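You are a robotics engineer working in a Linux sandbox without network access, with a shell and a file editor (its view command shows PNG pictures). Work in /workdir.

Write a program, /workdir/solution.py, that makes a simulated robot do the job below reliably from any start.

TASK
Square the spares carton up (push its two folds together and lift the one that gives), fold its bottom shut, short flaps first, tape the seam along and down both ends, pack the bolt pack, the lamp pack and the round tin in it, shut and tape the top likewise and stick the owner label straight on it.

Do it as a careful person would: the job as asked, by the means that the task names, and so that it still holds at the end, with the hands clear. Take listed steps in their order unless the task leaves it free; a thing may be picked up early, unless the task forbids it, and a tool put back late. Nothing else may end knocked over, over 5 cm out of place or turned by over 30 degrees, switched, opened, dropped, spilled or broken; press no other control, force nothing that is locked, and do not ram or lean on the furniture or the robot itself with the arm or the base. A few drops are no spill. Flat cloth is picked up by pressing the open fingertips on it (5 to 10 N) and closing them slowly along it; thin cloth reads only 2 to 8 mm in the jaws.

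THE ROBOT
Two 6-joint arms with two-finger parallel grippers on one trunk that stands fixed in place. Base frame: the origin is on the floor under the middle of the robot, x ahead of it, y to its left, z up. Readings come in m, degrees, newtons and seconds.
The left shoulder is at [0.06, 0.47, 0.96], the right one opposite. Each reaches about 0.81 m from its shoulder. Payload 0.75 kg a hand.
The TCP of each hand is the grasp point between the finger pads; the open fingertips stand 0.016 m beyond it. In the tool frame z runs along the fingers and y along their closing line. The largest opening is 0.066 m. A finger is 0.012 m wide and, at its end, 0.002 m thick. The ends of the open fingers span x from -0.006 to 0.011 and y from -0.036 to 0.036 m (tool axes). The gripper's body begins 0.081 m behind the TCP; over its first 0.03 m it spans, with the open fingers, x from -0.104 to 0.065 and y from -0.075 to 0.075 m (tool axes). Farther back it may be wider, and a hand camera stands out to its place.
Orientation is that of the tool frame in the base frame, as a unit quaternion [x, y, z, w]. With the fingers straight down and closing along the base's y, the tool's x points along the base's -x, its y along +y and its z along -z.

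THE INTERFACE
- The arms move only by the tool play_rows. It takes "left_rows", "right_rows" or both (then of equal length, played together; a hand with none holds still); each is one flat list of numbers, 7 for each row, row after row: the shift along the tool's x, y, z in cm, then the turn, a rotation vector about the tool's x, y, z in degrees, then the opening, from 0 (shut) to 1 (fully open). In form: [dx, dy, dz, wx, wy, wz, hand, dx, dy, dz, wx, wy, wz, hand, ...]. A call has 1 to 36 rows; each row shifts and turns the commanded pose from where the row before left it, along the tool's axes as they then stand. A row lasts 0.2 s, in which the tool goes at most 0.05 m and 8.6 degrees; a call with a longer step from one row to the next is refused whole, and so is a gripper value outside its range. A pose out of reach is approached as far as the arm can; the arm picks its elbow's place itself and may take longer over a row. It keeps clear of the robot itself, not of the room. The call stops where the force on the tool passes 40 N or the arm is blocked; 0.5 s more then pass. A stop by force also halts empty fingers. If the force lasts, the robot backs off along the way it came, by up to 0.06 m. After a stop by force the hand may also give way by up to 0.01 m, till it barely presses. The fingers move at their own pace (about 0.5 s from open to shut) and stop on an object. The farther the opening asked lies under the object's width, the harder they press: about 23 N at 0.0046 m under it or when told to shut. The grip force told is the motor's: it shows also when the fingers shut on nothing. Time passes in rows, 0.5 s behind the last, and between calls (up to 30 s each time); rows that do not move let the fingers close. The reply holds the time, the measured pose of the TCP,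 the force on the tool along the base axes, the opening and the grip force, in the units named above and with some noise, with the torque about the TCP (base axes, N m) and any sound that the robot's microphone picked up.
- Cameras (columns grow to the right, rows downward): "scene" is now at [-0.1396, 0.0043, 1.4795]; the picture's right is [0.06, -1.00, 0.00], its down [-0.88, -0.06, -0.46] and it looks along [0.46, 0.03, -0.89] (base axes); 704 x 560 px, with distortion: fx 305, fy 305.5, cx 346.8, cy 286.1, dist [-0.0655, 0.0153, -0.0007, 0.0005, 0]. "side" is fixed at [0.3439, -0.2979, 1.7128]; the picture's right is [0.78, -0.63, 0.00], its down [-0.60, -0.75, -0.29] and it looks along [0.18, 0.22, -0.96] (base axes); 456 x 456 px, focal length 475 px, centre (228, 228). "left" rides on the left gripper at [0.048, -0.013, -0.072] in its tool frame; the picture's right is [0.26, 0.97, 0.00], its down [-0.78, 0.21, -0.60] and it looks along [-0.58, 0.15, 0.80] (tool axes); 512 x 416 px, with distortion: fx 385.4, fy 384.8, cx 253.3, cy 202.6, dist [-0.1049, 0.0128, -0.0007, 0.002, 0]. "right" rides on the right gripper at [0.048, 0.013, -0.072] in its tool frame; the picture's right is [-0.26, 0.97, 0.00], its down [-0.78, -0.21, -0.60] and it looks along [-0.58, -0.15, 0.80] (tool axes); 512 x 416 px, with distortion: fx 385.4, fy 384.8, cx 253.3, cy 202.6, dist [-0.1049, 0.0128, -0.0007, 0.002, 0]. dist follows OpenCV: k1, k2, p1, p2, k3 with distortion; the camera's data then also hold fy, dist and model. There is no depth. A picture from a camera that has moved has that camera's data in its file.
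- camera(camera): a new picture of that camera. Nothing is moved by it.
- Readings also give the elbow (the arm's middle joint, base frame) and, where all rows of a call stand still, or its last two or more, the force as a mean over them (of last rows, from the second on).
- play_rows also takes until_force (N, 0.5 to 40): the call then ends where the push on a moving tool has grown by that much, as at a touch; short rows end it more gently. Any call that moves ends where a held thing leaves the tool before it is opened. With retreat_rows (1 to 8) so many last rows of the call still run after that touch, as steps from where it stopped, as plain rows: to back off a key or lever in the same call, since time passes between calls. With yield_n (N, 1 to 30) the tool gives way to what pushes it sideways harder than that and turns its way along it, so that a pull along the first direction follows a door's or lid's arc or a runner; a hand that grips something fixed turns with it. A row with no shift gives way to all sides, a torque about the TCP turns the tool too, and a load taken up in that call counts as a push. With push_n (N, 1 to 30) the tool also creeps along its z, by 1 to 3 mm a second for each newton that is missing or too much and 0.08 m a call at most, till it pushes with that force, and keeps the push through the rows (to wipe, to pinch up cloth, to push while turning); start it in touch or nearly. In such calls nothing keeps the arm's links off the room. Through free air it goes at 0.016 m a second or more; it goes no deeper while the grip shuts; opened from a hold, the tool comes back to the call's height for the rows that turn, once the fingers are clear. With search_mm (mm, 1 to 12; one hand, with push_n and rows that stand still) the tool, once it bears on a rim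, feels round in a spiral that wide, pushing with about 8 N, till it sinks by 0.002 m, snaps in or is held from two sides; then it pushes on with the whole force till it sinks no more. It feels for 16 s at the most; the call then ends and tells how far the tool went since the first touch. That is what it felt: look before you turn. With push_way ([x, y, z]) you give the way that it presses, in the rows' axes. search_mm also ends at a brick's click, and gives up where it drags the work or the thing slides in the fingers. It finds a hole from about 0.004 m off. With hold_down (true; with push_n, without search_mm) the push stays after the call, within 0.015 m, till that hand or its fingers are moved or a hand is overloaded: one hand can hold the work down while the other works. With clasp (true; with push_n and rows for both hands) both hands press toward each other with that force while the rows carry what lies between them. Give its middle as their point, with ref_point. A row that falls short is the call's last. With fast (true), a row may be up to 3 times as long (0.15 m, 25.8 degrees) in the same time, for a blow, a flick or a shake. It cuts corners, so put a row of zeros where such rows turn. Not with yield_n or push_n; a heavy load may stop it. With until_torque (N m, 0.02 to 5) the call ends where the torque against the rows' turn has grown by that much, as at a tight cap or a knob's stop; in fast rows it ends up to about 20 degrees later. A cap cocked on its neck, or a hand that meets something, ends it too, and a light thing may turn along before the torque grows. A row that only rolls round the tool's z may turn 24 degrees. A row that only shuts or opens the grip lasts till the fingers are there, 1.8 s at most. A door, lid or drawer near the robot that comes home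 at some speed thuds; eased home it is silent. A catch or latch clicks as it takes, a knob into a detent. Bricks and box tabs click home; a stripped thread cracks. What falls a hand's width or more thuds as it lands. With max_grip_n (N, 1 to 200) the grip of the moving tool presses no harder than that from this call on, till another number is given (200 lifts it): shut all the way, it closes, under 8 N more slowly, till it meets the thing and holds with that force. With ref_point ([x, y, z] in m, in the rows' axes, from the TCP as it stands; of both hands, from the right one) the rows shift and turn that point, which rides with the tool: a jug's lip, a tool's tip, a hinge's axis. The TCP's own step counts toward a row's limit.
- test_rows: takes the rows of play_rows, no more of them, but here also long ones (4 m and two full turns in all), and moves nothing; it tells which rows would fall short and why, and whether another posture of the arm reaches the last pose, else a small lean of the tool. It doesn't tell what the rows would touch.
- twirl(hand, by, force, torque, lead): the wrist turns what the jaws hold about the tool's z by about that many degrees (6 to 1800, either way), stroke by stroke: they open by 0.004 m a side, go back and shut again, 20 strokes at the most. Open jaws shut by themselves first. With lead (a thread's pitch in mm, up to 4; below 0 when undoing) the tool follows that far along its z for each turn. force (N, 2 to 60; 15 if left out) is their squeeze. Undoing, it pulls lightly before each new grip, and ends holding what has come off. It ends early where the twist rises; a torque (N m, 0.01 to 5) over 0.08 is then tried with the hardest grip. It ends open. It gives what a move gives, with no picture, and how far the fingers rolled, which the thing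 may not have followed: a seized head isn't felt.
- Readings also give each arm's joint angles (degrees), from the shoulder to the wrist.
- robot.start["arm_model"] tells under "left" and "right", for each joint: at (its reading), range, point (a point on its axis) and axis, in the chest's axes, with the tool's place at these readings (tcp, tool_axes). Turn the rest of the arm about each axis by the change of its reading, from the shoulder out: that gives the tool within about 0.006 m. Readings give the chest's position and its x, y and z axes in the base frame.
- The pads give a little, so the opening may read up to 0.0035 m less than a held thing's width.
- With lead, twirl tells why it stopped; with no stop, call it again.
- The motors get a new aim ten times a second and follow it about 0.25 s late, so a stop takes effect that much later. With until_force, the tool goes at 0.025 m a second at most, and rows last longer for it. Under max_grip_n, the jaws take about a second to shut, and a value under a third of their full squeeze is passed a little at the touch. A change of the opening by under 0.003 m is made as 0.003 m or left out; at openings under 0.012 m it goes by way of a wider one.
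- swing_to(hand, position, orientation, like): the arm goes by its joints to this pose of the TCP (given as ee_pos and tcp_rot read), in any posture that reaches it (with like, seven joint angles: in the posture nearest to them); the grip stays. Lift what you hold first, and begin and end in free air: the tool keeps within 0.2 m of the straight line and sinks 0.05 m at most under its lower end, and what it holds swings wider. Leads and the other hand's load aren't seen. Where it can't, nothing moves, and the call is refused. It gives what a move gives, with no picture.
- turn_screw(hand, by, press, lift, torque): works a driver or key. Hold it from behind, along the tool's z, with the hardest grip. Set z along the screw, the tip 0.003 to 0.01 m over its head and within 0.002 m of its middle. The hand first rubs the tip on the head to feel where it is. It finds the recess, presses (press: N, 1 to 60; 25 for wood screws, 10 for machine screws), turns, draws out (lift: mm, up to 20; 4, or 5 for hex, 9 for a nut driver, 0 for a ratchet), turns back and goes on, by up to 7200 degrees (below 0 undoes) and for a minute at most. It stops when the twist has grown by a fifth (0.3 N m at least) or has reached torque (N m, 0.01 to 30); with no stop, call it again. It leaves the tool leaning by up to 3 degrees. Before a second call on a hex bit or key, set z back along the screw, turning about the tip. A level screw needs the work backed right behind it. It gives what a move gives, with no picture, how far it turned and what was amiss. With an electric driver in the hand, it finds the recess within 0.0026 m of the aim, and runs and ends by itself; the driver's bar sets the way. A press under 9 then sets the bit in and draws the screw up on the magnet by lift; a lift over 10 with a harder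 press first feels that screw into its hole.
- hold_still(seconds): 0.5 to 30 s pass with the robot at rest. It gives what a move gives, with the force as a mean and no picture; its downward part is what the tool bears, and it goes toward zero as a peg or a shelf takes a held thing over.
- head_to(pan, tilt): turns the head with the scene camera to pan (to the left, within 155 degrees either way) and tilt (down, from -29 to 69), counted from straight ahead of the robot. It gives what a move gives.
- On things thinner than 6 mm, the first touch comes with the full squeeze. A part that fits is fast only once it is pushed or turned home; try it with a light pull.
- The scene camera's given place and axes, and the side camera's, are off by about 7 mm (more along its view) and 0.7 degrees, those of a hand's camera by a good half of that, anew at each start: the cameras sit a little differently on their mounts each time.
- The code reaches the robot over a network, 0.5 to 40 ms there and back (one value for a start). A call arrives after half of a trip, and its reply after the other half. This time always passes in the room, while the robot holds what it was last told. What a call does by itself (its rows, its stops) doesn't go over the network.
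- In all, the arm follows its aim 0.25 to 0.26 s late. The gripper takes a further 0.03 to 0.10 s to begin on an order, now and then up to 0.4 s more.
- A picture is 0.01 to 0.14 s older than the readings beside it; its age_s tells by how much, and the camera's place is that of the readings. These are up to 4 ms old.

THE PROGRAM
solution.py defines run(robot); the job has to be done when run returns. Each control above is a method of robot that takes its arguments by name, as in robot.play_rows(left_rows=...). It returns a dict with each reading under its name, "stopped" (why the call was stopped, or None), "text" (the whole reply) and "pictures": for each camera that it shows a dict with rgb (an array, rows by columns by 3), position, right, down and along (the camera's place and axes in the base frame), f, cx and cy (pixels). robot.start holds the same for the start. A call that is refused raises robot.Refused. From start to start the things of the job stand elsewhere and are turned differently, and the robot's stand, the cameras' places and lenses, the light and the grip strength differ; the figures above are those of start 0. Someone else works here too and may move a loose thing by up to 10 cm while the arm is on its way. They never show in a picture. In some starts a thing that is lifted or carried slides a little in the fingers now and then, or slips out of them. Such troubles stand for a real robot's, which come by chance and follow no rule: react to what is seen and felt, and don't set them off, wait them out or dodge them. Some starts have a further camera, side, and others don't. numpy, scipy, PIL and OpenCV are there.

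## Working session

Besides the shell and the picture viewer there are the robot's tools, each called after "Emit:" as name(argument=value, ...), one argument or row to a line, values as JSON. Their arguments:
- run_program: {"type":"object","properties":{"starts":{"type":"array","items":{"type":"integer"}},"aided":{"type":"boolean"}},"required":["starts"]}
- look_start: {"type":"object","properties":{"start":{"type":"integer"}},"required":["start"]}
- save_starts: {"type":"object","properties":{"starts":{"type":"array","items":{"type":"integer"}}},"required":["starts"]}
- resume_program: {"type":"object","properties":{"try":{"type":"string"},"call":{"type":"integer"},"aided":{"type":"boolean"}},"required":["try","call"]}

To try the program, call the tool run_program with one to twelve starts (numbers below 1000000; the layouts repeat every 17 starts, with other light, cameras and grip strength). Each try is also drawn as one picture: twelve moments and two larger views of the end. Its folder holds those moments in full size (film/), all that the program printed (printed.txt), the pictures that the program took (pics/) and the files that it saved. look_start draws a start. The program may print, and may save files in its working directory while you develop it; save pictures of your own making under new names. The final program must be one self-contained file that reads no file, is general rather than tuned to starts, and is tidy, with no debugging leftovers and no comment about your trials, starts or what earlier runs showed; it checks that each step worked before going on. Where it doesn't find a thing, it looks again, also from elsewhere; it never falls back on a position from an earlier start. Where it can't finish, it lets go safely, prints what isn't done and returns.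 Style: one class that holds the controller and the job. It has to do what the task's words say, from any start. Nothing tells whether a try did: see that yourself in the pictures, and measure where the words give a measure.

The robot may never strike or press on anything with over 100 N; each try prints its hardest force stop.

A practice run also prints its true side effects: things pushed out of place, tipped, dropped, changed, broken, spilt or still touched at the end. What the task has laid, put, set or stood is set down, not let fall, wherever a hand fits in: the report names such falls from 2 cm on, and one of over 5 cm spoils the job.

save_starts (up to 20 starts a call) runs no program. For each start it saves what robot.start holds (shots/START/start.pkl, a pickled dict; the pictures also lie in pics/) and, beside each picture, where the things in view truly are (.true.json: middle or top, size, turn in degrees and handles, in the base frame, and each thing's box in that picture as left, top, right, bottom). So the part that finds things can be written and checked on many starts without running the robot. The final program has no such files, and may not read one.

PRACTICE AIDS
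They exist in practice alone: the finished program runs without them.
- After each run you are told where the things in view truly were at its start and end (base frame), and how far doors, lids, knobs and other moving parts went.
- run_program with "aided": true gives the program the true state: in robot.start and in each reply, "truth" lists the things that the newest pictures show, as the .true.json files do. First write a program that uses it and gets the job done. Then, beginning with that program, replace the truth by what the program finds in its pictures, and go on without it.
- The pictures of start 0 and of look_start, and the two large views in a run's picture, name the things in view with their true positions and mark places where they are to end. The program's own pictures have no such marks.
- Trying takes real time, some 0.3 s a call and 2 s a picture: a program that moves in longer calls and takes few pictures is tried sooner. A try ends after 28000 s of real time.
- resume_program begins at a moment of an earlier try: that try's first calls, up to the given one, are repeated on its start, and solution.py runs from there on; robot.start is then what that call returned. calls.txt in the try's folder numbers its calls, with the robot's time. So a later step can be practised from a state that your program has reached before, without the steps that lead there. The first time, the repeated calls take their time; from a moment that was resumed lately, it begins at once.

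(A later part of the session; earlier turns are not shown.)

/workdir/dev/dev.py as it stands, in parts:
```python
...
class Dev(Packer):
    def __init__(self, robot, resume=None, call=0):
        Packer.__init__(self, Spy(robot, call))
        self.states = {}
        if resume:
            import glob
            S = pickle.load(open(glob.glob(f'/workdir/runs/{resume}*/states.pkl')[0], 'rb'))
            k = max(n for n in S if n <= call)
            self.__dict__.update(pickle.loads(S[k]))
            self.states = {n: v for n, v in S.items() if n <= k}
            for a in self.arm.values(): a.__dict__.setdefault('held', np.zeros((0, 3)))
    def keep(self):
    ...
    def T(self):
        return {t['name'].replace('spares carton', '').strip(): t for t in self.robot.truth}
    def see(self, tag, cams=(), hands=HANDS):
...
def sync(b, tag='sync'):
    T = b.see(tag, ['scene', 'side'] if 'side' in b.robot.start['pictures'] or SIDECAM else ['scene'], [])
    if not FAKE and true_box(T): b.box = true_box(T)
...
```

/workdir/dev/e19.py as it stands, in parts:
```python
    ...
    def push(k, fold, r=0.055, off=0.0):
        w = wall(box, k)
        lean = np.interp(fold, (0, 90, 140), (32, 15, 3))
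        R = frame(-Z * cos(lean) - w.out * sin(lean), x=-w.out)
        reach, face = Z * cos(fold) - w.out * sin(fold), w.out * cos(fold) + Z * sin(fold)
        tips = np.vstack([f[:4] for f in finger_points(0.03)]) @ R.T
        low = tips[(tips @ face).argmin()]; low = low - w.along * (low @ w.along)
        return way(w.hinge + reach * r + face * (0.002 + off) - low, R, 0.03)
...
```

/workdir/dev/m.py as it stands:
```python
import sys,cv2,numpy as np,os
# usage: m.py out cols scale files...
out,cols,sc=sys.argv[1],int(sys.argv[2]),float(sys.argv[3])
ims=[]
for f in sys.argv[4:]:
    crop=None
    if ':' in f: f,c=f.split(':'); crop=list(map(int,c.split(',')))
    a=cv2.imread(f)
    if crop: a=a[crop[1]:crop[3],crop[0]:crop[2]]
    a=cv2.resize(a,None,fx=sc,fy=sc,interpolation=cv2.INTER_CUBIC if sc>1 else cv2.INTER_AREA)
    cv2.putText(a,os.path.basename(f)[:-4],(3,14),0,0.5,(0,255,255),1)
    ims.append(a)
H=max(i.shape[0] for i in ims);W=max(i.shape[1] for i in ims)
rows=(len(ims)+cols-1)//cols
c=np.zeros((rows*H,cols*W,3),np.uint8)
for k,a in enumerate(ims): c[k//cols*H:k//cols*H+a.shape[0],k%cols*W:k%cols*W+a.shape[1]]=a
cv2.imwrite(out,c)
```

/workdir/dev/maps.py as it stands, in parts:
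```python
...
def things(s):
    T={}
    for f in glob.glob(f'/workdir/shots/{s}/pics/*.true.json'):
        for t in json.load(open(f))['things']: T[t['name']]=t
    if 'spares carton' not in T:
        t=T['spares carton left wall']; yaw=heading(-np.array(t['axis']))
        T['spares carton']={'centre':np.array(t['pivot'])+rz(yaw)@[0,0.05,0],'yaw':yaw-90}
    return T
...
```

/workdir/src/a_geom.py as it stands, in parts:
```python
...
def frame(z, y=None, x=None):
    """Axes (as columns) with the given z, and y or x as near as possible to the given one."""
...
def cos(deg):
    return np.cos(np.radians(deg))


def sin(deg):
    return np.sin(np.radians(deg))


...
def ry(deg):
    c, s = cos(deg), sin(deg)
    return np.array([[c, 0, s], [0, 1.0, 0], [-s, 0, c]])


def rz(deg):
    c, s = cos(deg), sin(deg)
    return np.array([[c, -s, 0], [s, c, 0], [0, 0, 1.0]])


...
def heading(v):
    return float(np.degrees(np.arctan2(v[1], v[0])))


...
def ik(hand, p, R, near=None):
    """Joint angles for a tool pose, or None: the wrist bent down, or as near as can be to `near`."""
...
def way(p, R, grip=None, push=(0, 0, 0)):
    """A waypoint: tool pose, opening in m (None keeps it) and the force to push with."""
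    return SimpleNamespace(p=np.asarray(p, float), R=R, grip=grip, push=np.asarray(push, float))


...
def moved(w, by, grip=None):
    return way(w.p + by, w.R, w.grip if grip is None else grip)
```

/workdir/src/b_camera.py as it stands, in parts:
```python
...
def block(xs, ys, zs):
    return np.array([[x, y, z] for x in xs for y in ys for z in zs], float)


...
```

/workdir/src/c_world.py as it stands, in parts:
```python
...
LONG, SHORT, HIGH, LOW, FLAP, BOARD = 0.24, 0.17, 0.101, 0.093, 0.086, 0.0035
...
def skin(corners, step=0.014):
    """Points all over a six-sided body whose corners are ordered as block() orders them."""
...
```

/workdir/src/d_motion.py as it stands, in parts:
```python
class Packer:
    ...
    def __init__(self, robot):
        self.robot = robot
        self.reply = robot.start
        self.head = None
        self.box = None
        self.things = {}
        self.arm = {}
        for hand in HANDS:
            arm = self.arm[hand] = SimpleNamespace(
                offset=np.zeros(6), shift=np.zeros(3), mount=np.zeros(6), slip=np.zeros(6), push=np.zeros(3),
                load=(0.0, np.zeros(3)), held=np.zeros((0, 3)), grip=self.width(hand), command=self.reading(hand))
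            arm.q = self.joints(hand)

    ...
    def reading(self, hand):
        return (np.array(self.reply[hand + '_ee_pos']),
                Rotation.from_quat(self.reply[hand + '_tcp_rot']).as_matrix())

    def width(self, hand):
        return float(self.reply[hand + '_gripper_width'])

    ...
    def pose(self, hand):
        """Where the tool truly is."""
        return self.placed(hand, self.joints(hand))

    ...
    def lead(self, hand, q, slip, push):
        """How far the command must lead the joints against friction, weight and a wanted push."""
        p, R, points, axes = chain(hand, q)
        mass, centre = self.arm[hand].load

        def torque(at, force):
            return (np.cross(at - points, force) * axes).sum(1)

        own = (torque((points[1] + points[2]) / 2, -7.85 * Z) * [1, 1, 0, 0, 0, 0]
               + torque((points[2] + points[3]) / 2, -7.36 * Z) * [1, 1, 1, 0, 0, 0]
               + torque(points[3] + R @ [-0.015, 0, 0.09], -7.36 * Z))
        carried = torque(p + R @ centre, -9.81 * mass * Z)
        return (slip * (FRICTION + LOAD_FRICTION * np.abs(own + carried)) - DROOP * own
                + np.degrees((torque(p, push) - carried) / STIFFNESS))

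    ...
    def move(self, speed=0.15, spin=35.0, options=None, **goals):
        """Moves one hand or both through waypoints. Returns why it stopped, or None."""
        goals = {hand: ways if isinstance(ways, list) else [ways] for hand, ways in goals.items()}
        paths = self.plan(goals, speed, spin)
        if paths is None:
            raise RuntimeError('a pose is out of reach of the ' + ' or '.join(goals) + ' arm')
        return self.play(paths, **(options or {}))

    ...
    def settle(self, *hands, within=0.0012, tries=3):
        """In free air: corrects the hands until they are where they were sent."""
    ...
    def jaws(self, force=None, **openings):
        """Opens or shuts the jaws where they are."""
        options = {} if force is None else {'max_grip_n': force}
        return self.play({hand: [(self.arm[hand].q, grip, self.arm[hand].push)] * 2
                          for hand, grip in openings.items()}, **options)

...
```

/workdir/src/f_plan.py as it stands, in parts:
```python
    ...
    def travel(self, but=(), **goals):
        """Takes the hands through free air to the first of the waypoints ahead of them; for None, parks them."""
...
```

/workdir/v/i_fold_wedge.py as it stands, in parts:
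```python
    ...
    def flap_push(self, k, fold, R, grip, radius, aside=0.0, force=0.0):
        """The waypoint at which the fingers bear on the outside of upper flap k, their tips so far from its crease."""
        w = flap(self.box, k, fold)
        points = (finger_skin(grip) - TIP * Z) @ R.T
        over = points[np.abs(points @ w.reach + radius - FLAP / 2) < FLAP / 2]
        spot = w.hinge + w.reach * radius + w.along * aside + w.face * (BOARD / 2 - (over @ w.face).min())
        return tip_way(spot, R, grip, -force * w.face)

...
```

Emit:
resume_program(
  try="030_start1",
  call=75,
  aided=true,
)

```text
start 1: the program ran to its end; ended at 181 s after 32 calls; force stops 0; side effects: spares carton back bottom is still touched; spares carton front bottom is still touched; picture: runs/037_start1/film.png
truly, at the start (base frame, m): spares carton middle [0.445, 0.05, 0.722], turned -90.0 degrees; bolt pack middle [0.424, 0.384, 0.737], turned -80.0 degrees; spares carton inside top [0.4, 0.05, 0.808], turned -90.0 degrees; lamp pack middle [0.333, -0.32, 0.74], turned -93.0 degrees; round tin middle [0.318, 0.305, 0.735], turned -167.0 degrees; owner label middle [0.485, 0.265, 0.795], turned -90.0 degrees; spares carton back bottom flap middle [0.351, -0.12, 0.732], turned to 0.0 degrees (shut 90.0, open 0.0); label feeder middle [0.511, 0.265, 0.757], turned -90.0 degrees; spares carton left bottom flap middle [0.355, 0.085, 0.729], turned to 0.0 degrees (shut 90.0, open 0.0); spares carton left wall middle [0.445, 0.085, 0.729], turned to 2.0 degrees (shut 90.0, open 0.0); spares carton front bottom flap middle [0.351, 0.05, 0.722], turned to 0.0 degrees (shut 90.0, open 0.0); spares carton back wall middle [0.445, -0.12, 0.732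], turned to 178.0 degrees (shut 90.0, open 0.0); spares carton left top flap middle [0.535, 0.085, 0.729], turned to 0.0 degrees (shut 90.0, open 0.0); spares carton front top flap middle [0.539, 0.05, 0.722], turned to 0.0 degrees (shut 90.0, open 0.0); spares carton back top flap middle [0.539, -0.12, 0.732], turned to 0.0 degrees (shut 90.0, open 0.0)
truly, at the end (base frame, m): spares carton middle [0.415, -0.129, 0.856], turned -25.0 degrees; bolt pack middle [0.424, 0.384, 0.737], turned -80.0 degrees; spares carton inside top [0.451, -0.05, 0.901], turned -25.0 degrees; lamp pack middle [0.333, -0.32, 0.74], turned -93.0 degrees; round tin middle [0.318, 0.305, 0.735], turned -167.0 degrees; owner label middle [0.485, 0.265, 0.795], turned -90.0 degrees; spares carton left bottom flap middle [0.379, -0.017, 0.898], turned to 96.8 degrees (shut 90.0, open 0.0); spares carton front bottom flap middle [0.433, -0.09, 0.907], turned to 90.3 degrees (shut 90.0, open 0.0); spares carton back bottom flap middle [0.469, -0.01, 0.907], turned to 90.3 degrees (shut 90.0, open 0.0); spares carton left wall middle [0.34, 0.001, 0.856], turned to 89.9 degrees (shut 90.0, open 0.0); spares carton back wall middle [0.487, 0.029, 0.856], turned to 90.1 degrees (shut 90.0, open 0.0); spares carton right bottom flap middle [0.523, -0.083, 0.903], turned to 90.0 degrees (shut 90.0, open 0.0); spares carton left top flap middle [0.34, 0.001, 0.766], turned to -1.3 degrees (shut 90.0, open 0.0); spares carton front top flap middle [0.417, -0.125, 0.763], turned to 5.7 degrees (shut 90.0, open 0.0); red tape gun middle [0.519, -0.371, 0.749], turned 10.0 degrees; label feeder middle [0.511, 0.265, 0.757], turned -90.0 degrees
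truly, parts that move: spares carton back bottom flap turns from 90 (shut) to 0 (open) degrees: 0 at the start, -0.5 to 90.3 on the way, 90.3 at the end; spares carton left bottom flap turns from 90 (shut) to 0 (open) degrees: 0 at the start, 0 to 172 on the way, 96.8 at the end; spares carton left wall turns from 90 (shut) to 0 (open) degrees: 2 at the start, 2 to 91.9 on the way, 89.9 at the end; spares carton front bottom flap turns from 90 (shut) to 0 (open) degrees: 0 at the start, 0 to 90.3 on the way, 90.3 at the end; spares carton back wall turns from 90 (shut) to 0 (open) degrees: 178 at the start, 88.1 to 178 on the way, 90.1 at the end; spares carton left top flap turns from 90 (shut) to 0 (open) degrees: 0 at the start, -1.4 to 0 on the way, -1.3 at the end; spares carton front top flap turns from 90 (shut) to 0 (open) degrees: 0 at the start, -0.3 to 5.7 on the way, 5.7 at the end; spares carton back top flap turns from 90 (shut) to 0 (open) degrees: 0 at the start, -1 to 5 on the way, -1 at the end
#77 sync | C[439 -10 856] h92 r-0 t0 s92 ft2 lb65 rb64
chose left room 0.0100 cost 0.0012
#80 squeezed L[447 110 896]e[-1 -4 4]F[7 -9 1]w6 R[294 -471 1059]e[0 0 0]F[4 2 1]w56 | C[440 -8 856] h93 r0 t0 s93 lb172 rb64
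#83 sync | C[440 -1 856] h93 r0 t0 s93 lb121 rb64
chose left room 0.0150 cost 0.0045
chose right room 0.0150 cost 0.0000
#86 pinched L[520 93 968]e[-2 0 -3]F[-6 3 2]w3 R[355 -75 976]e[-2 2 0]F[4 7 6]w3 | C[438 -2 856] h93 r0 t0 s92 lb116 rb64
#91 held L[374 77 1023]e[1 0 0]F[1 0 -5]w40 R[474 -151 919]e[1 1 7]F[6 5 12]w26 | C[447 -48 856] h156 r-0 t0 s89 lb97 rb91
chose left room 0.0150 cost 0.0018
#94 30 L[527 5 964]e[-2 -5 0]F[-10 13 0]w66 R[474 -152 919]e[0 -1 7]F[4 2 12]w27 | C[446 -50 856] h156 r-0 t0 s89 bb34 ft2 lb97 rb91
#95 60 L[518 -13 945]e[-1 -2 7]F[6 2 17]w66 R[474 -153 919]e[0 -1 6]F[3 1 11]w27 | C[446 -51 856] h156 r0 t0 s89 bb56 ft3 lb97 rb91
#96 folded L[522 -9 948]e[3 3 5]F[4 -3 6]w66 R[474 -152 919]e[0 -1 6]F[4 2 11]w27 | C[447 -51 856] h156 r-0 t0 s90 bb52 ft2 lb97 rb91
chose right room 0.0150 cost 0.0000
#99 30 L[530 1 944]e[11 12 2]F[-5 8 4]w66 R[456 -160 960]e[0 -2 -4]F[-9 -10 1]w66 | C[455 -42 856] h156 r-0 t0 s90 bb54 bt5 fb23 lb97 rb88
#100 60 L[529 -1 944]e[10 10 2]F[-1 3 4]w66 R[467 -135 934]e[1 2 -1]F[-3 -4 8]w66 | C[454 -44 856] h156 r-0 t0 s90 bb54 bt4 fb58 lb97 rb88
#101 folded L[528 -2 945]e[9 9 2]F[-2 3 3]w66 R[465 -137 902]e[0 1 -1]F[-1 0 15]w66 | C[452 -48 856] h155 r0 t0 s90 bb52 fb90 ft4 lb97 rb90
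#104 astride L[413 -33 928]e[4 3 1]F[-2 6 26]w55 R[465 -137 902]e[0 1 -2]F[-1 -2 15]w66 | C[452 -48 856] h155 r0 t0 s90 bb90 fb90 ft4 lb97 rb90
#107 sync | C[451 -50 856] h155 r-0 t0 s90 bb90 fb90 ft6 lb97 rb90
```

```bash
cd /workdir
sed -i 's/over = points\[np.abs(points @ w.reach + radius - FLAP \/ 2) < FLAP \/ 2\]/over = points[(0.02 < points @ w.reach + radius) \& (points @ w.reach + radius < FLAP)]/' src/i_fold.py; grep -n "over = " src/i_fold.py; ls -t v/*.png | head -40; ls runs/019_start4/pics runs/021_start4/pics 2>/dev/null | grep png | tail -20
```

```text
55:        over = points[(0.02 < points @ w.reach + radius) & (points @ w.reach + radius < FLAP)]
v/a.png
v/b.png
v/mask_right.png
v/mask_left.png
038_scene.png
045_right.png
048_scene.png
051_scene.png
052_right.png
077_left.png
079_scene.png
080_side.png
083_left.png
086_scene.png
087_left.png
```

```bash
cd /workdir && ls runs/011_start4/pics | grep png | tr '\n' ' '; ls runs/021_start4/pics runs/020_start4/pics| grep png | tr '\n' ' '; python3 dev/m.py v/a.png 3 1 runs/021_start4/pics/077_left.png runs/021_start4/pics/083_left.png runs/021_start4/pics/087_left.png $(ls runs/011_start4/pics/*right.png | sed -n '4p;5p;8p')
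```

```text
000_left.png 000_right.png 000_scene.png 000_side.png 003_scene.png 006_left.png 007_right.png 009_left.png 010_right.png 012_left.png 013_right.png 016_left.png 017_right.png 019_left.png 020_right.png 023_left.png 024_right.png 026_left.png 027_right.png 029_left.png 030_right.png 033_left.png 034_right.png 036_scene.png 055_right.png 057_scene.png 063_scene.png 070_scene.png 071_left.png 073_scene.png 074_left.png 076_left.png 078_left.png 081_left.png 083_left.png 085_left.png 087_scene.png 088_left.png 077_left.png 079_scene.png 080_side.png 083_left.png 086_scene.png 087_left.png 
```

View /workdir/v/a.png

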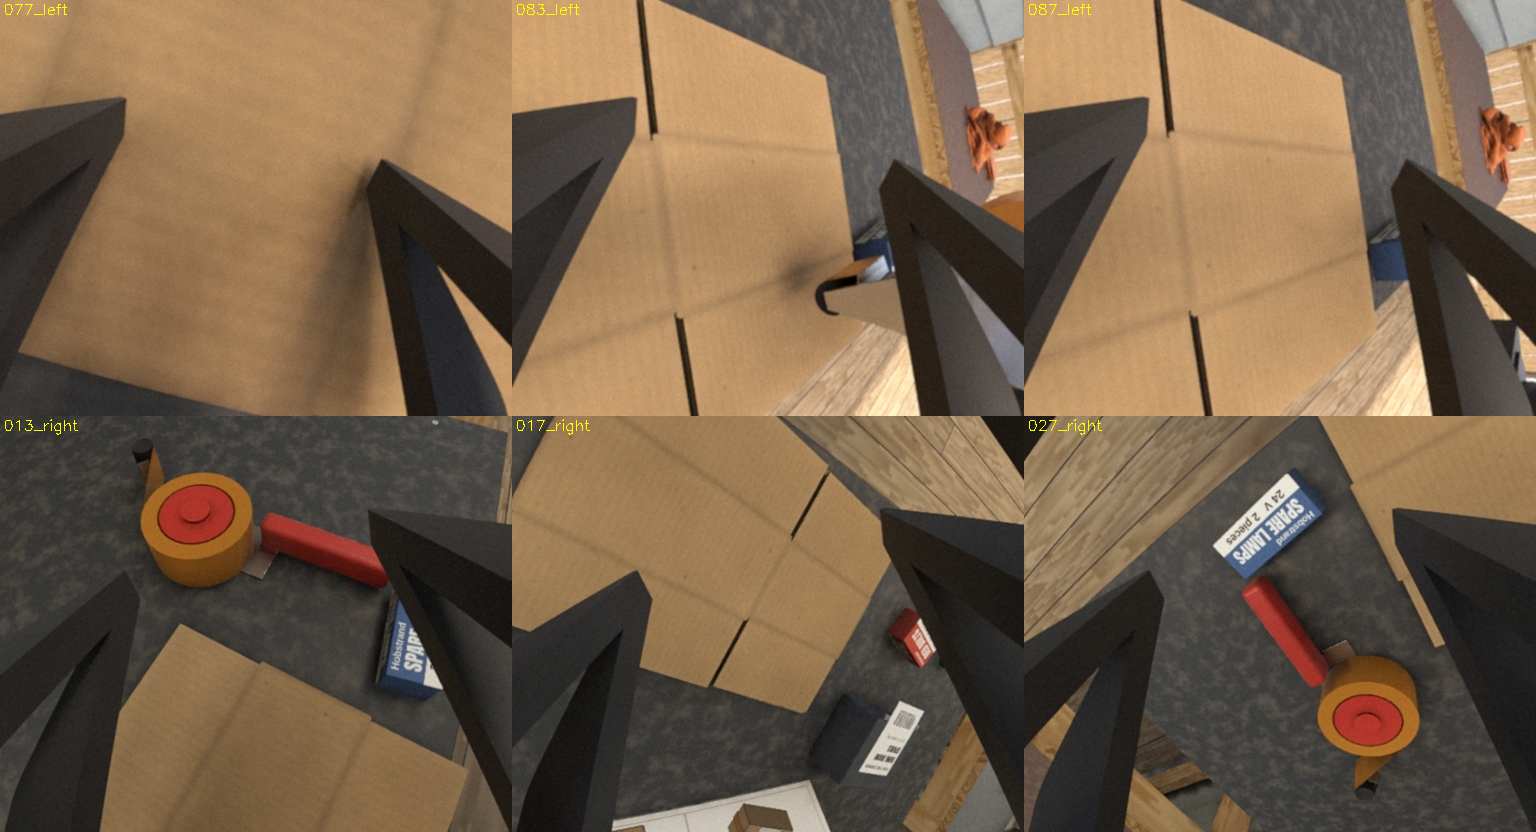

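```bash
cd /workdir && ls runs/ | tr '\n' ' '; ls runs/018*/pics runs/017*/pics runs/004*/pics runs/005*/pics 2>/dev/null | grep -v json | tr '\n' ' '; python3 dev/m.py v/a.png 3 3 runs/021_start4/pics/083_left.png:280,220,430,370 runs/011_start4/pics/013_right.png:110,10,260,160 runs/020_start4/pics/076_left.png:200,120,350,270; python3 dev/m.py v/b.png 3 1 runs/020_start4/pics/0{71,74,76,78,81,83}_left.png
```

```text
002_start0 003_start0 003_start1 003_start6 004_start1 005_start1 006_start1 007_start18 008_start1 009_start1 010_start1 011_start1 011_start4 012_start4 013_start4 014_start4 015_start4 016_start4 017_start4 018_start4 019_start4 020_start4 021_start4 022_start1 023_start1 024_start1 025_start1 026_start1 027_start1 028_start1 029_start1 030_start1 031_start1 032_start1 033_start1 034_start1 035_start1 036_start1 037_start1 runs/004_start1/pics: 000_left.png 000_right.png 000_scene.png 000_side.png 006_right.png 009_right.png 019_scene.png 020_left.png 021_right.png 022_side.png 024_side.png 027_side.png 030_side.png 032_side.png 036_side.png 039_side.png 042_side.png 043_scene.png 046_side.png  runs/005_start1/pics: 000_left.png 000_right.png 000_scene.png 000_side.png  runs/017_start4/pics: 100_scene.png 110_scene.png 111_side.png  runs/018_start4/pics: 038_scene.png 040_right.png 042_right.png 045_right.png 047_right.png 050_right.png 
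```

View /workdir/v/a.png

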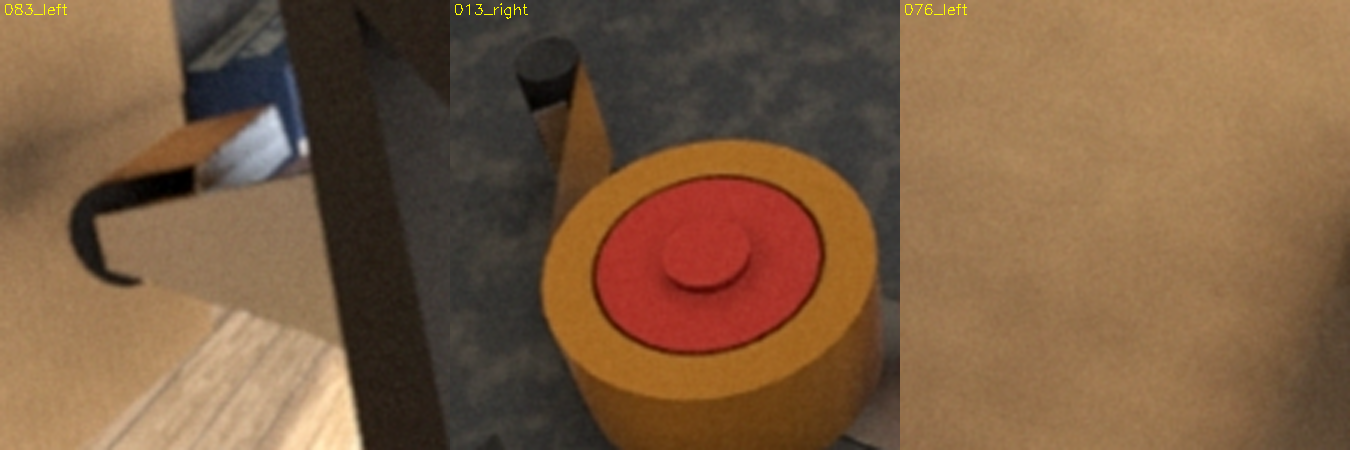

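```bash
cd /workdir && cat >> src/c_world.py <<'E'


# The tape gun, in its own axes as it lies on its side: x from the handle to the roller, z up.
GUN_GRIP = way((-0.045, -0.017, 0.002), ry(-30) @ frame(-Z, Y))
ROLLER, ROLLER_RADIUS, ROLL = np.array([0.142, -0.051, 0.0]), 0.012, np.array([0.038, 0.011, 0.0])
GUN_SKIN = np.vstack([skin(block((-0.153, -0.022), (-0.027, -0.007), (-0.015, 0.015))),
                      skin(block((0.09, 0.154), (-0.063, -0.02), (-0.028, 0.026))),
                      [ROLL + rz(a) @ [0.052, 0, z] for a in range(0, 360, 15) for z in (-0.028, 0, 0.028)]])
E
cat > src/j_tape.py <<'E'

    # ----------------------------------------------------------------- taping

    def take_gun(self):
        gun, arm = self.things['gun'], self.arm['right']
        hold = way(gun.p + gun.R @ GUN_GRIP.p, gun.R @ GUN_GRIP.R, 0.05)
        self.travel(right=[moved(hold, 0.08 * Z), hold])
        self.settle('right')
        self.move(right=hold, speed=0.08)
        self.jaws(right=0.0)
        self.gun_grip = way(GUN_GRIP.p, ry(-2) @ GUN_GRIP.R)
        arm.load, arm.held = (0.36, GUN_GRIP.R.T @ [0.07, 0.015, 0]), (GUN_SKIN - GUN_GRIP.p) @ GUN_GRIP.R
        self.move(right=moved(hold, 0.1 * Z, 0.0), speed=0.1)

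    def roller_at(self, along, height, lean, push=(0, 0)):
        """The waypoint that sets the gun's roller over the seam, its handle leant the way of the run."""
        run = self.box.R[:, 0]
        G = frame(np.cross(Z, run), x=-Z * cos(lean) - run * sin(lean))
        spot = self.box.p + along * run + (HIGH / 2 + BOARD / 2 + height) * Z
        return way(spot + G @ (self.gun_grip.p - ROLLER), G @ self.gun_grip.R, None, push[0] * run + push[1] * Z)
E
cat > dev/e24.py <<'E'
RESUME = ('037_start1', 107)
def gun(b, tag):
    b.see(tag)
    t = b.T().get('red tape gun')
    p, R = b.pose('right'); G = R @ b.gun_grip.R.T
    r = (p + G @ (ROLLER - b.gun_grip.p) - b.box.p) @ b.box.R - (HIGH / 2 + BOARD / 2) * Z
    print('    roller', (r * 1000).round(), t and ((np.array(t['centre']) - p) @ G * 1000).round(), [t for t in b.robot.truth if 'tape' in t['name'] and 'gun' not in t['name']])
def main(b):
    sync(b)
    b.box.R = rz(heading(b.box.R[:, 0]))
    b.take_gun()
    a, r = LONG / 2 + BOARD, ROLLER_RADIUS
    W = b.roller_at
    ways = [W(-a - r - 0.025, 0.04, 15), W(-a - r - 0.02, -0.06, 15)]
    b.travel(but=('gun',), right=ways)
    b.move(right=ways[1], speed=0.1); b.settle('right'); gun(b, 'beside'); sync(b); b.box.R = rz(heading(b.box.R[:, 0]))
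    b.move(right=[W(-a - r, -0.06, 15), W(-a - r, -0.06, 15, (6, 0))], speed=0.03); gun(b, 'pressed')
    b.move(right=W(-a - r, -0.008, 20, (6, 0)), speed=0.04); gun(b, 'up')
    b.move(right=[W(-a + 0.006 - (r + 0.006) * cos(k), -0.006 + (r + 0.006) * sin(k), 22, (6 * cos(k), -6 * sin(k))) for k in (0, 30, 60, 90)] + [W(-0.07, r, 25, (0, -8))], speed=0.03); gun(b, 'on')
    b.see('pic', ['scene', 'side', 'left', 'right'], [])
    b.move(right=W(-0.04, r, 25, (0, -8)), speed=0.03); gun(b, 'on')
    b.see('pic', ['scene', 'side'], [])
E
./mk dev/e24.py; timeout 200 python3 dev/fake.py
```

```text
107 sync,   File "solution.py", line 1260, in run
    main(b)
    ~~~~^^^
  File "solution.py", line 1304, in main
    b.take_gun()
    ~~~~~~~~~~^^
  File "solution.py", line 1133, in take_gun
    self.travel(right=[moved(hold, 0.08 * Z), hold])
    ~~~~~~~~~~~^^^^^^^^^^^^^^^^^^^^^^^^^^^^^^^^^^^^^
  File "solution.py", line 833, in travel
    raise RuntimeError(f'a pose is out of reach of the {hand} arm')
RuntimeError: a pose is out of reach of the right arm


robot time 0 cpu 0
least room between the arms [] palm {}
```

Emit:
resume_program(
  try="037_start1",
  call=107,
  aided=true,
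)

```text
start 1: the program ran to its end; ended at 181 s after 2 calls; force stops 0; side effects: spares carton back bottom is still touched; spares carton front bottom is still touched; picture: runs/038_start1/film.png
truly, at the start (base frame, m): spares carton middle [0.445, 0.05, 0.722], turned -90.0 degrees; bolt pack middle [0.424, 0.384, 0.737], turned -80.0 degrees; spares carton inside top [0.4, 0.05, 0.808], turned -90.0 degrees; lamp pack middle [0.333, -0.32, 0.74], turned -93.0 degrees; round tin middle [0.318, 0.305, 0.735], turned -167.0 degrees; owner label middle [0.485, 0.265, 0.795], turned -90.0 degrees; spares carton back bottom flap middle [0.351, -0.12, 0.732], turned to 0.0 degrees (shut 90.0, open 0.0); label feeder middle [0.511, 0.265, 0.757], turned -90.0 degrees; spares carton left bottom flap middle [0.355, 0.085, 0.729], turned to 0.0 degrees (shut 90.0, open 0.0); spares carton left wall middle [0.445, 0.085, 0.729], turned to 2.0 degrees (shut 90.0, open 0.0); spares carton front bottom flap middle [0.351, 0.05, 0.722], turned to 0.0 degrees (shut 90.0, open 0.0); spares carton back wall middle [0.445, -0.12, 0.732], turned to 178.0 degrees (shut 90.0, open 0.0); spares carton left top flap middle [0.535, 0.085, 0.729], turned to 0.0 degrees (shut 90.0, open 0.0); spares carton front top flap middle [0.539, 0.05, 0.722], turned to 0.0 degrees (shut 90.0, open 0.0); spares carton back top flap middle [0.539, -0.12, 0.732], turned to 0.0 degrees (shut 90.0, open 0.0)
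truly, at the end (base frame, m): spares carton middle [0.415, -0.129, 0.856], turned -25.0 degrees; bolt pack middle [0.424, 0.384, 0.737], turned -80.0 degrees; spares carton inside top [0.451, -0.05, 0.901], turned -25.0 degrees; lamp pack middle [0.333, -0.32, 0.74], turned -93.0 degrees; round tin middle [0.318, 0.305, 0.735], turned -167.0 degrees; owner label middle [0.485, 0.265, 0.795], turned -90.0 degrees; spares carton left bottom flap middle [0.379, -0.017, 0.898], turned to 96.8 degrees (shut 90.0, open 0.0); spares carton front bottom flap middle [0.433, -0.09, 0.907], turned to 90.3 degrees (shut 90.0, open 0.0); spares carton back bottom flap middle [0.469, -0.01, 0.907], turned to 90.3 degrees (shut 90.0, open 0.0); spares carton left wall middle [0.34, 0.001, 0.856], turned to 89.9 degrees (shut 90.0, open 0.0); spares carton back wall middle [0.487, 0.029, 0.856], turned to 90.1 degrees (shut 90.0, open 0.0); spares carton right bottom flap middle [0.523, -0.083, 0.903], turned to 90.0 degrees (shut 90.0, open 0.0); spares carton left top flap middle [0.34, 0.001, 0.766], turned to -1.3 degrees (shut 90.0, open 0.0); spares carton front top flap middle [0.417, -0.125, 0.763], turned to 5.7 degrees (shut 90.0, open 0.0); red tape gun middle [0.519, -0.371, 0.749], turned 10.0 degrees; label feeder middle [0.511, 0.265, 0.757], turned -90.0 degrees
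truly, parts that move: spares carton back bottom flap turns from 90 (shut) to 0 (open) degrees: 0 at the start, -0.5 to 90.3 on the way, 90.3 at the end; spares carton left bottom flap turns from 90 (shut) to 0 (open) degrees: 0 at the start, 0 to 172 on the way, 96.8 at the end; spares carton left wall turns from 90 (shut) to 0 (open) degrees: 2 at the start, 2 to 91.9 on the way, 89.9 at the end; spares carton front bottom flap turns from 90 (shut) to 0 (open) degrees: 0 at the start, 0 to 90.3 on the way, 90.3 at the end; spares carton back wall turns from 90 (shut) to 0 (open) degrees: 178 at the start, 88.1 to 178 on the way, 90.1 at the end; spares carton left top flap turns from 90 (shut) to 0 (open) degrees: 0 at the start, -1.4 to 0 on the way, -1.3 at the end; spares carton front top flap turns from 90 (shut) to 0 (open) degrees: 0 at the start, -0.3 to 5.7 on the way, 5.7 at the end; spares carton back top flap turns from 90 (shut) to 0 (open) degrees: 0 at the start, -1 to 5 on the way, -1 at the end
#109 sync | C[451 -50 856] h155 r-0 t0 s90 bb90 fb90 ft6 lb97 rb90
  File "solution.py", line 1260, in run
    main(b)
    ~~~~^^^
  File "solution.py", line 1304, in main
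    b.take_gun()
    ~~~~~~~~~~^^
  File "solution.py", line 1133, in take_gun
    self.travel(right=[moved(hold, 0.08 * Z), hold])
    ~~~~~~~~~~~^^^^^^^^^^^^^^^^^^^^^^^^^^^^^^^^^^^^^
  File "solution.py", line 833, in travel
    raise RuntimeError(f'a pose is out of reach of the {hand} arm')
RuntimeError: a pose is out of reach of the right arm
```

```bash
cd /workdir && cat dev/lib2.py && timeout 100 python3 - <<'E'
exec(open('dev/lib2.py').read())
for x in (0.45,0.49,0.52,0.58,0.65,0.72):
    for tilt in (5,15,22,30,40):
        G=rz(5); R=G@ry(-tilt)@frame(-Z,Y); p=np.array([x,-0.38,0.749])+G@GUN_GRIP.p
        print(x,tilt,[None if q is None else q.round().astype(int).tolist() for q in (ik('right',p,R),ik('right',p+0.08*Z,R))])
E
```

```text
import json,glob,os,sys,pickle,time
for f in sorted(glob.glob('/workdir/src/[a-c]*.py')): exec(compile(open(f).read(),f,'exec'))
np.set_printoptions(precision=4, suppress=True, linewidth=200)
def save(f,a): cv2.imwrite(f,a[...,::-1] if a.ndim==3 else a)
0.45 5 [[12, 25, 124, -1, 26, 8], [12, 12, 122, -1, 41, 7]]
0.45 15 [[12, 23, 131, -10, 11, 17], [12, 8, 130, -4, 27, 11]]
0.45 22 [[13, 22, 136, -94, 3, 101], [13, 6, 135, -10, 17, 17]]
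0.45 30 [[14, 23, 141, -162, 15, 170], [14, 5, 141, -46, 6, 54]]
0.45 40 [[15, 27, 146, -168, 33, 178], [15, 6, 147, -154, 14, 162]]
0.49 5 [[10, 29, 115, -1, 31, 6], [10, 18, 113, -1, 44, 6]]
0.49 15 [[11, 27, 123, -6, 16, 11], [11, 14, 121, -3, 30, 8]]
0.49 22 [[11, 26, 128, -27, 5, 32], [11, 12, 127, -7, 20, 13]]
0.49 30 [[12, 26, 133, -158, 9, 164], [12, 11, 133, -26, 8, 32]]
0.49 40 [[13, 28, 138, -169, 27, 176], [13, 11, 139, -153, 11, 159]]
0.52 5 [[10, 33, 107, -1, 35, 5], [10, 22, 106, -1, 47, 5]]
0.52 15 [[10, 30, 116, -4, 20, 9], [10, 18, 114, -2, 33, 7]]
0.52 22 [[10, 29, 121, -13, 9, 18], [10, 16, 120, -5, 22, 10]]
0.52 30 [[11, 28, 126, -148, 5, 153], [11, 14, 126, -17, 10, 22]]
0.52 40 [[11, 30, 132, -169, 22, 175], [11, 14, 133, -150, 8, 155]]
0.58 5 [[8, 41, 91, 0, 43, 4], [8, 31, 90, 0, 54, 4]]
0.58 15 [[9, 37, 101, -2, 28, 5], [9, 27, 100, -2, 39, 5]]
0.58 22 [[9, 35, 107, -5, 16, 8], [9, 24, 106, -3, 28, 6]]
0.58 30 [[9, 34, 113, -32, 4, 35], [9, 22, 112, -8, 15, 11]]
0.58 40 [[9, 35, 119, -168, 14, 172], [9, 21, 120, -109, 3, 113]]
0.65 5 [[7, 52, 68, 0, 55, 2], [7, 44, 66, 0, 65, 2]]
0.65 15 [[7, 47, 80, -1, 38, 3], [7, 38, 79, -1, 48, 3]]
0.65 22 [[8, 44, 87, -2, 27, 4], [8, 35, 87, -2, 37, 4]]
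0.65 30 [[8, 42, 95, -6, 13, 8], [8, 32, 94, -3, 24, 5]]
0.65 40 [[8, 42, 102, -151, 4, 153], [8, 30, 103, -15, 7, 17]]
0.72 5 [[6, 74, 22, 0, 79, 1], None]
0.72 15 [[7, 61, 51, 0, 53, 2], [7, 53, 49, 0, 62, 2]]
0.72 22 [[7, 56, 62, -1, 40, 2], [7, 48, 61, -1, 49, 2]]
0.72 30 [[7, 53, 72, -2, 25, 3], [7, 44, 72, -1, 34, 3]]
0.72 40 [[7, 51, 82, -8, 8, 9], [7, 41, 82, -4, 17, 5]]
```

```bash
cd /workdir && sed -i 's/GUN_GRIP = way((-0.045, -0.017, 0.002), ry(-30)/GUN_GRIP = way((-0.042, -0.017, 0.0), ry(-12)/' src/c_world.py && ./mk dev/e24.py; timeout 200 python3 dev/fake.py
```

```text
107 sync, 119 beside,     roller [-157.    3.  -61.] None []
119 sync, 120 pressed,     roller [-106.  -18.  -39.] None []
121 up,     roller [-108.  -23.   23.] None []
122 on,     roller [-68.   8.  -1.] None []
122 pic, 123 on,     roller [-38.   8.  -1.] None []
123 pic, 
robot time 31 cpu 1
least room between the arms [(122, -0.011)] palm {}
```

```bash
cd /workdir && python3 - <<'E'
import re
s=open('src/d_motion.py').read()
s=s.replace("load=(0.0, np.zeros(3)), held=np.zeros((0, 3)), grip=self.width(hand), command=self.reading(hand))","load=(0.0, np.zeros(3)), held=np.zeros((0, 3)), nose=np.zeros(3), grip=self.width(hand),\n                command=self.reading(hand))")
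s=s.replace("np.degrees((torque(p, push) - carried)","np.degrees((torque(p + R @ self.arm[hand].nose, push) - carried)")
open('src/d_motion.py','w').write(s)
s=open('dev/dev.py').read()
s=s.replace("a.__dict__.setdefault('held', np.zeros((0, 3)))","a.__dict__.setdefault('held', np.zeros((0, 3))); a.__dict__.setdefault('nose', np.zeros(3))")
open('dev/dev.py','w').write(s)
s=open('src/j_tape.py').read()
s=s.replace("        self.move(right=moved(hold, 0.1 * Z, 0.0)","        arm.nose = (ROLLER - GUN_GRIP.p) @ GUN_GRIP.R\n        self.move(right=moved(hold, 0.1 * Z, 0.0)")
open('src/j_tape.py','w').write(s)
E
./mk dev/e24.py; timeout 200 python3 dev/fake.py | tail -2
```

```text
robot time 31 cpu 1
least room between the arms [(122, -0.011)] palm {}
```

Emit:
resume_program(
  try="037_start1",
  call=107,
  aided=true,
)

```text
start 1: the program ran to its end; ended at 210 s after 25 calls; force stops 0; side effects: spares carton back bottom is still touched; spares carton front bottom is still touched; spares tape gun is still touched; picture: runs/039_start1/film.png
truly, at the start (base frame, m): spares carton middle [0.445, 0.05, 0.722], turned -90.0 degrees; bolt pack middle [0.424, 0.384, 0.737], turned -80.0 degrees; spares carton inside top [0.4, 0.05, 0.808], turned -90.0 degrees; lamp pack middle [0.333, -0.32, 0.74], turned -93.0 degrees; round tin middle [0.318, 0.305, 0.735], turned -167.0 degrees; owner label middle [0.485, 0.265, 0.795], turned -90.0 degrees; spares carton back bottom flap middle [0.351, -0.12, 0.732], turned to 0.0 degrees (shut 90.0, open 0.0); label feeder middle [0.511, 0.265, 0.757], turned -90.0 degrees; spares carton left bottom flap middle [0.355, 0.085, 0.729], turned to 0.0 degrees (shut 90.0, open 0.0); spares carton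 left wall middle [0.445, 0.085, 0.729], turned to 2.0 degrees (shut 90.0, open 0.0); spares carton front bottom flap middle [0.351, 0.05, 0.722], turned to 0.0 degrees (shut 90.0, open 0.0); spares carton back wall middle [0.445, -0.12, 0.732], turned to 178.0 degrees (shut 90.0, open 0.0); spares carton left top flap middle [0.535, 0.085, 0.729], turned to 0.0 degrees (shut 90.0, open 0.0); spares carton front top flap middle [0.539, 0.05, 0.722], turned to 0.0 degrees (shut 90.0, open 0.0); spares carton back top flap middle [0.539, -0.12, 0.732], turned to 0.0 degrees (shut 90.0, open 0.0)
truly, at the end (base frame, m): spares carton middle [0.415, -0.13, 0.856], turned -25.0 degrees; bolt pack middle [0.424, 0.384, 0.737], turned -80.0 degrees; spares carton inside top [0.451, -0.051, 0.901], turned -25.0 degrees; lamp pack middle [0.333, -0.32, 0.74], turned -93.0 degrees; round tin middle [0.318, 0.305, 0.735], turned -167.0 degrees; owner label middle [0.485, 0.265, 0.795], turned -90.0 degrees; spares carton left bottom flap middle [0.379, -0.018, 0.898], turned to 96.8 degrees (shut 90.0, open 0.0); spares carton front bottom flap middle [0.432, -0.091, 0.907], turned to 90.3 degrees (shut 90.0, open 0.0); spares carton back bottom flap middle [0.469, -0.011, 0.907], turned to 90.3 degrees (shut 90.0, open 0.0); red tape gun middle [0.484, -0.041, 1.065], turned 22.0 degrees; spares carton left wall middle [0.34, 0.0, 0.856], turned to 89.9 degrees (shut 90.0, open 0.0); spares carton right bottom flap middle [0.522, -0.084, 0.903], turned to 90.0 degrees (shut 90.0, open 0.0); spares carton right wall middle [0.562, -0.101, 0.856], turned to 89.9 degrees (shut 90.0, open 0.0); spares carton left top flap middle [0.339, 0.0, 0.766], turned to -1.3 degrees (shut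 90.0, open 0.0); spares carton front top flap middle [0.417, -0.125, 0.763], turned to 6.3 degrees (shut 90.0, open 0.0); spares carton right top flap middle [0.562, -0.102, 0.766], turned to -1.2 degrees (shut 90.0, open 0.0)
truly, parts that move: spares carton back bottom flap turns from 90 (shut) to 0 (open) degrees: 0 at the start, 0 to 90.3 on the way, 90.3 at the end; spares carton left bottom flap turns from 90 (shut) to 0 (open) degrees: 0 at the start, 0 to 96.8 on the way, 96.8 at the end; spares carton left wall turns from 90 (shut) to 0 (open) degrees: 2 at the start, 2 to 89.9 on the way, 89.9 at the end; spares carton front bottom flap turns from 90 (shut) to 0 (open) degrees: 0 at the start, 0 to 90.3 on the way, 90.3 at the end; spares carton back wall turns from 90 (shut) to 0 (open) degrees: 178 at the start, 90.1 to 178 on the way, 90.1 at the end; spares carton left top flap turns from 90 (shut) to 0 (open) degrees: 0 at the start, -1.3 to 0 on the way, -1.3 at the end; spares carton front top flap turns from 90 (shut) to 0 (open) degrees: 0 at the start, 0 to 6.3 on the way, 6.3 at the end; spares carton back top flap turns from 90 (shut) to 0 (open) degrees: 0 at the start, 0 to 0 on the way, 0 at the end
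#109 sync | C[451 -50 856] h155 r-0 t0 s90 bb90 fb90 ft6 lb97 rb90
#120 beside L[411 -36 927]e[2 0 1]F[0 3 26]w55 R[580 -109 1036]e[1 0 1]F[-1 0 -2]w22 | C[451 -51 856] h156 r-0 t0 s90 bb90 fb90 ft6 lb97 rb90
    roller [-157.   -1.  -59.] [ 35.  14. -27.] []
#122 sync | C[451 -51 856] h156 r-0 t0 s90 bb90 fb90 ft6 lb97 rb90
#123 pressed L[411 -36 927]e[2 0 1]F[-1 3 26]w55 R[560 -100 1035]e[-1 1 0]F[14 2 -8]w22 | C[451 -51 856] h155 r-0 t0 s90 bb90 fb90 ft6 lb97 rb90
    roller [-127.   -2.  -60.] [ 35.  17. -25.] []
#124 up L[411 -36 927]e[2 0 1]F[0 1 26]w55 R[531 -76 1096]e[-15 18 11]F[1 -1 -6]w22 | C[451 -51 856] h155 r-0 t0 s90 bb90 fb90 ft6 lb97 rb90
    roller [-102.  -17.    1.] [ 38.  13. -25.] []
#125 on L[411 -36 927]e[2 0 1]F[0 2 27]w55 R[477 -64 1094]e[5 -4 -8]F[7 5 2]w22 | C[451 -51 856] h155 r-0 t0 s90 bb90 fb90 ft6 lb97 rb90
    roller [-72.   4.   3.] [ 36.  15. -25.] []
#129 pic | C[451 -51 856] h155 r-0 t0 s90 bb90 fb90 ft6 lb97 rb90
#130 on L[411 -36 927]e[2 0 0]F[0 2 26]w55 R[448 -51 1093]e[3 -3 -9]F[6 5 0]w22 | C[451 -51 856] h155 r0 t0 s90 bb90 fb90 ft6 lb97 rb90
    roller [-41.   4.   2.] [ 37.  15. -25.] []
#132 pic | C[451 -51 856] h155 r0 t0 s90 bb90 fb90 ft6 lb97 rb90
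```

```bash
cd /workdir && ls runs/039_start1/pics | grep png | tr '\n' ' '; P=runs/039_start1/pics; python3 dev/m.py v/a.png 3 1 $P/128_left.png $P/129_right.png $P/132_side.png; python3 dev/m.py v/b.png 3 3 $P/121_scene.png:290,120,450,300 $P/131_scene.png:290,120,450,300 $P/132_side.png:130,140,290,320
```

```text
140_side.png 141_scene.png 142_side.png 155_scene.png 156_side.png 160_scene.png 161_side.png 162_left.png 163_right.png 165_scene.png 166_side.png [ WARN:0@0.007] global loadsave.cpp:275 findDecoder imread_('runs/039_start1/pics/128_left.png'): can't open/read file: check file path/integrity
Traceback (most recent call last):
  File "/workdir/dev/m.py", line 10, in <module>
    a=cv2.resize(a,None,fx=sc,fy=sc,interpolation=cv2.INTER_CUBIC if sc>1 else cv2.INTER_AREA)
cv2.error: OpenCV(4.12.0) /io/opencv/modules/imgproc/src/resize.cpp:4208: error: (-215:Assertion failed) !ssize.empty() in function 'resize'

[ WARN:0@0.006] global loadsave.cpp:275 findDecoder imread_('runs/039_start1/pics/121_scene.png'): can't open/read file: check file path/integrity
Traceback (most recent call last):
  File "/workdir/dev/m.py", line 9, in <module>
    if crop: a=a[crop[1]:crop[3],crop[0]:crop[2]]
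               ~^^^^^^^^^^^^^^^^^^^^^^^^^^^^^^^^^
TypeError: 'NoneType' object is not subscriptable
```

View /workdir/v/a.png

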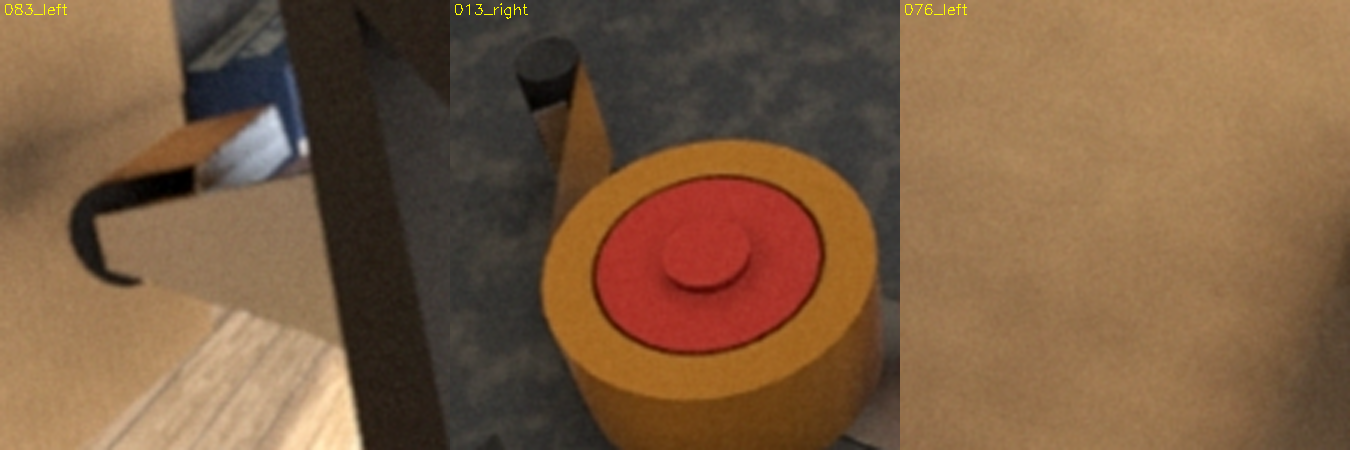

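View /workdir/v/b.png

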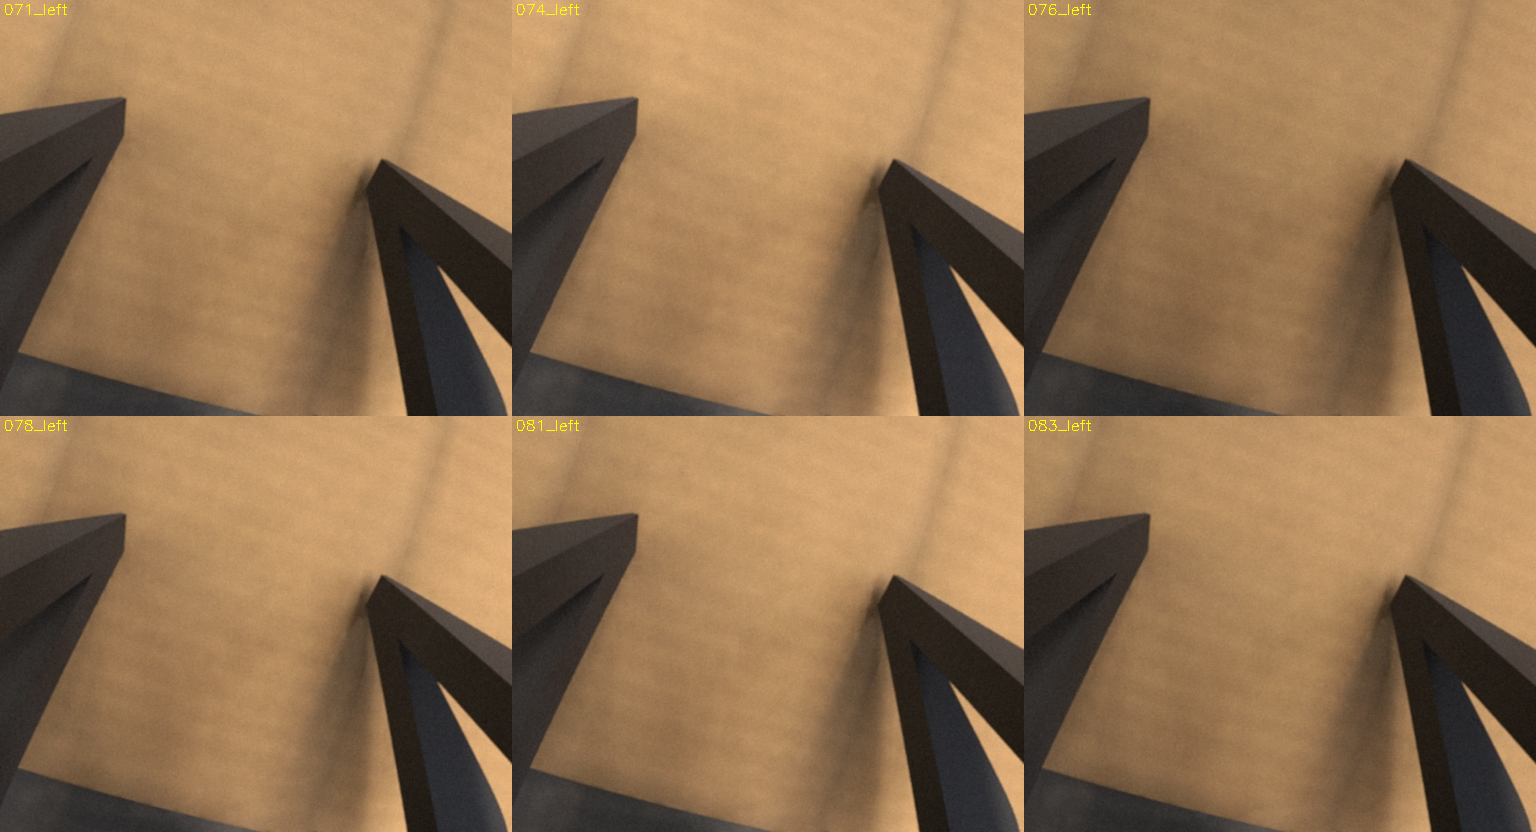

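```bash
cd /workdir && cat > dev/p.sh <<'E'
#!/bin/bash
# p.sh run cols scale  cam,index[:crop] ...   (index from the end, 1 = last)
cd /workdir; rm -f v/a.png; d=$(ls -d runs/$1*|head -1)/pics; c=$2; s=$3; shift 3; F=()
for a in "$@"; do k=${a%%:*}; cr=${a#$k}; F+=("$(ls $d/*_${k%%,*}.png | tail -${k##*,} | head -1)$cr"); done
python3 dev/m.py v/a.png $c $s "${F[@]}"
E
chmod +x dev/p.sh; dev/p.sh 039 3 1 left,1 right,1 side,1
```

```text
(no output)
```

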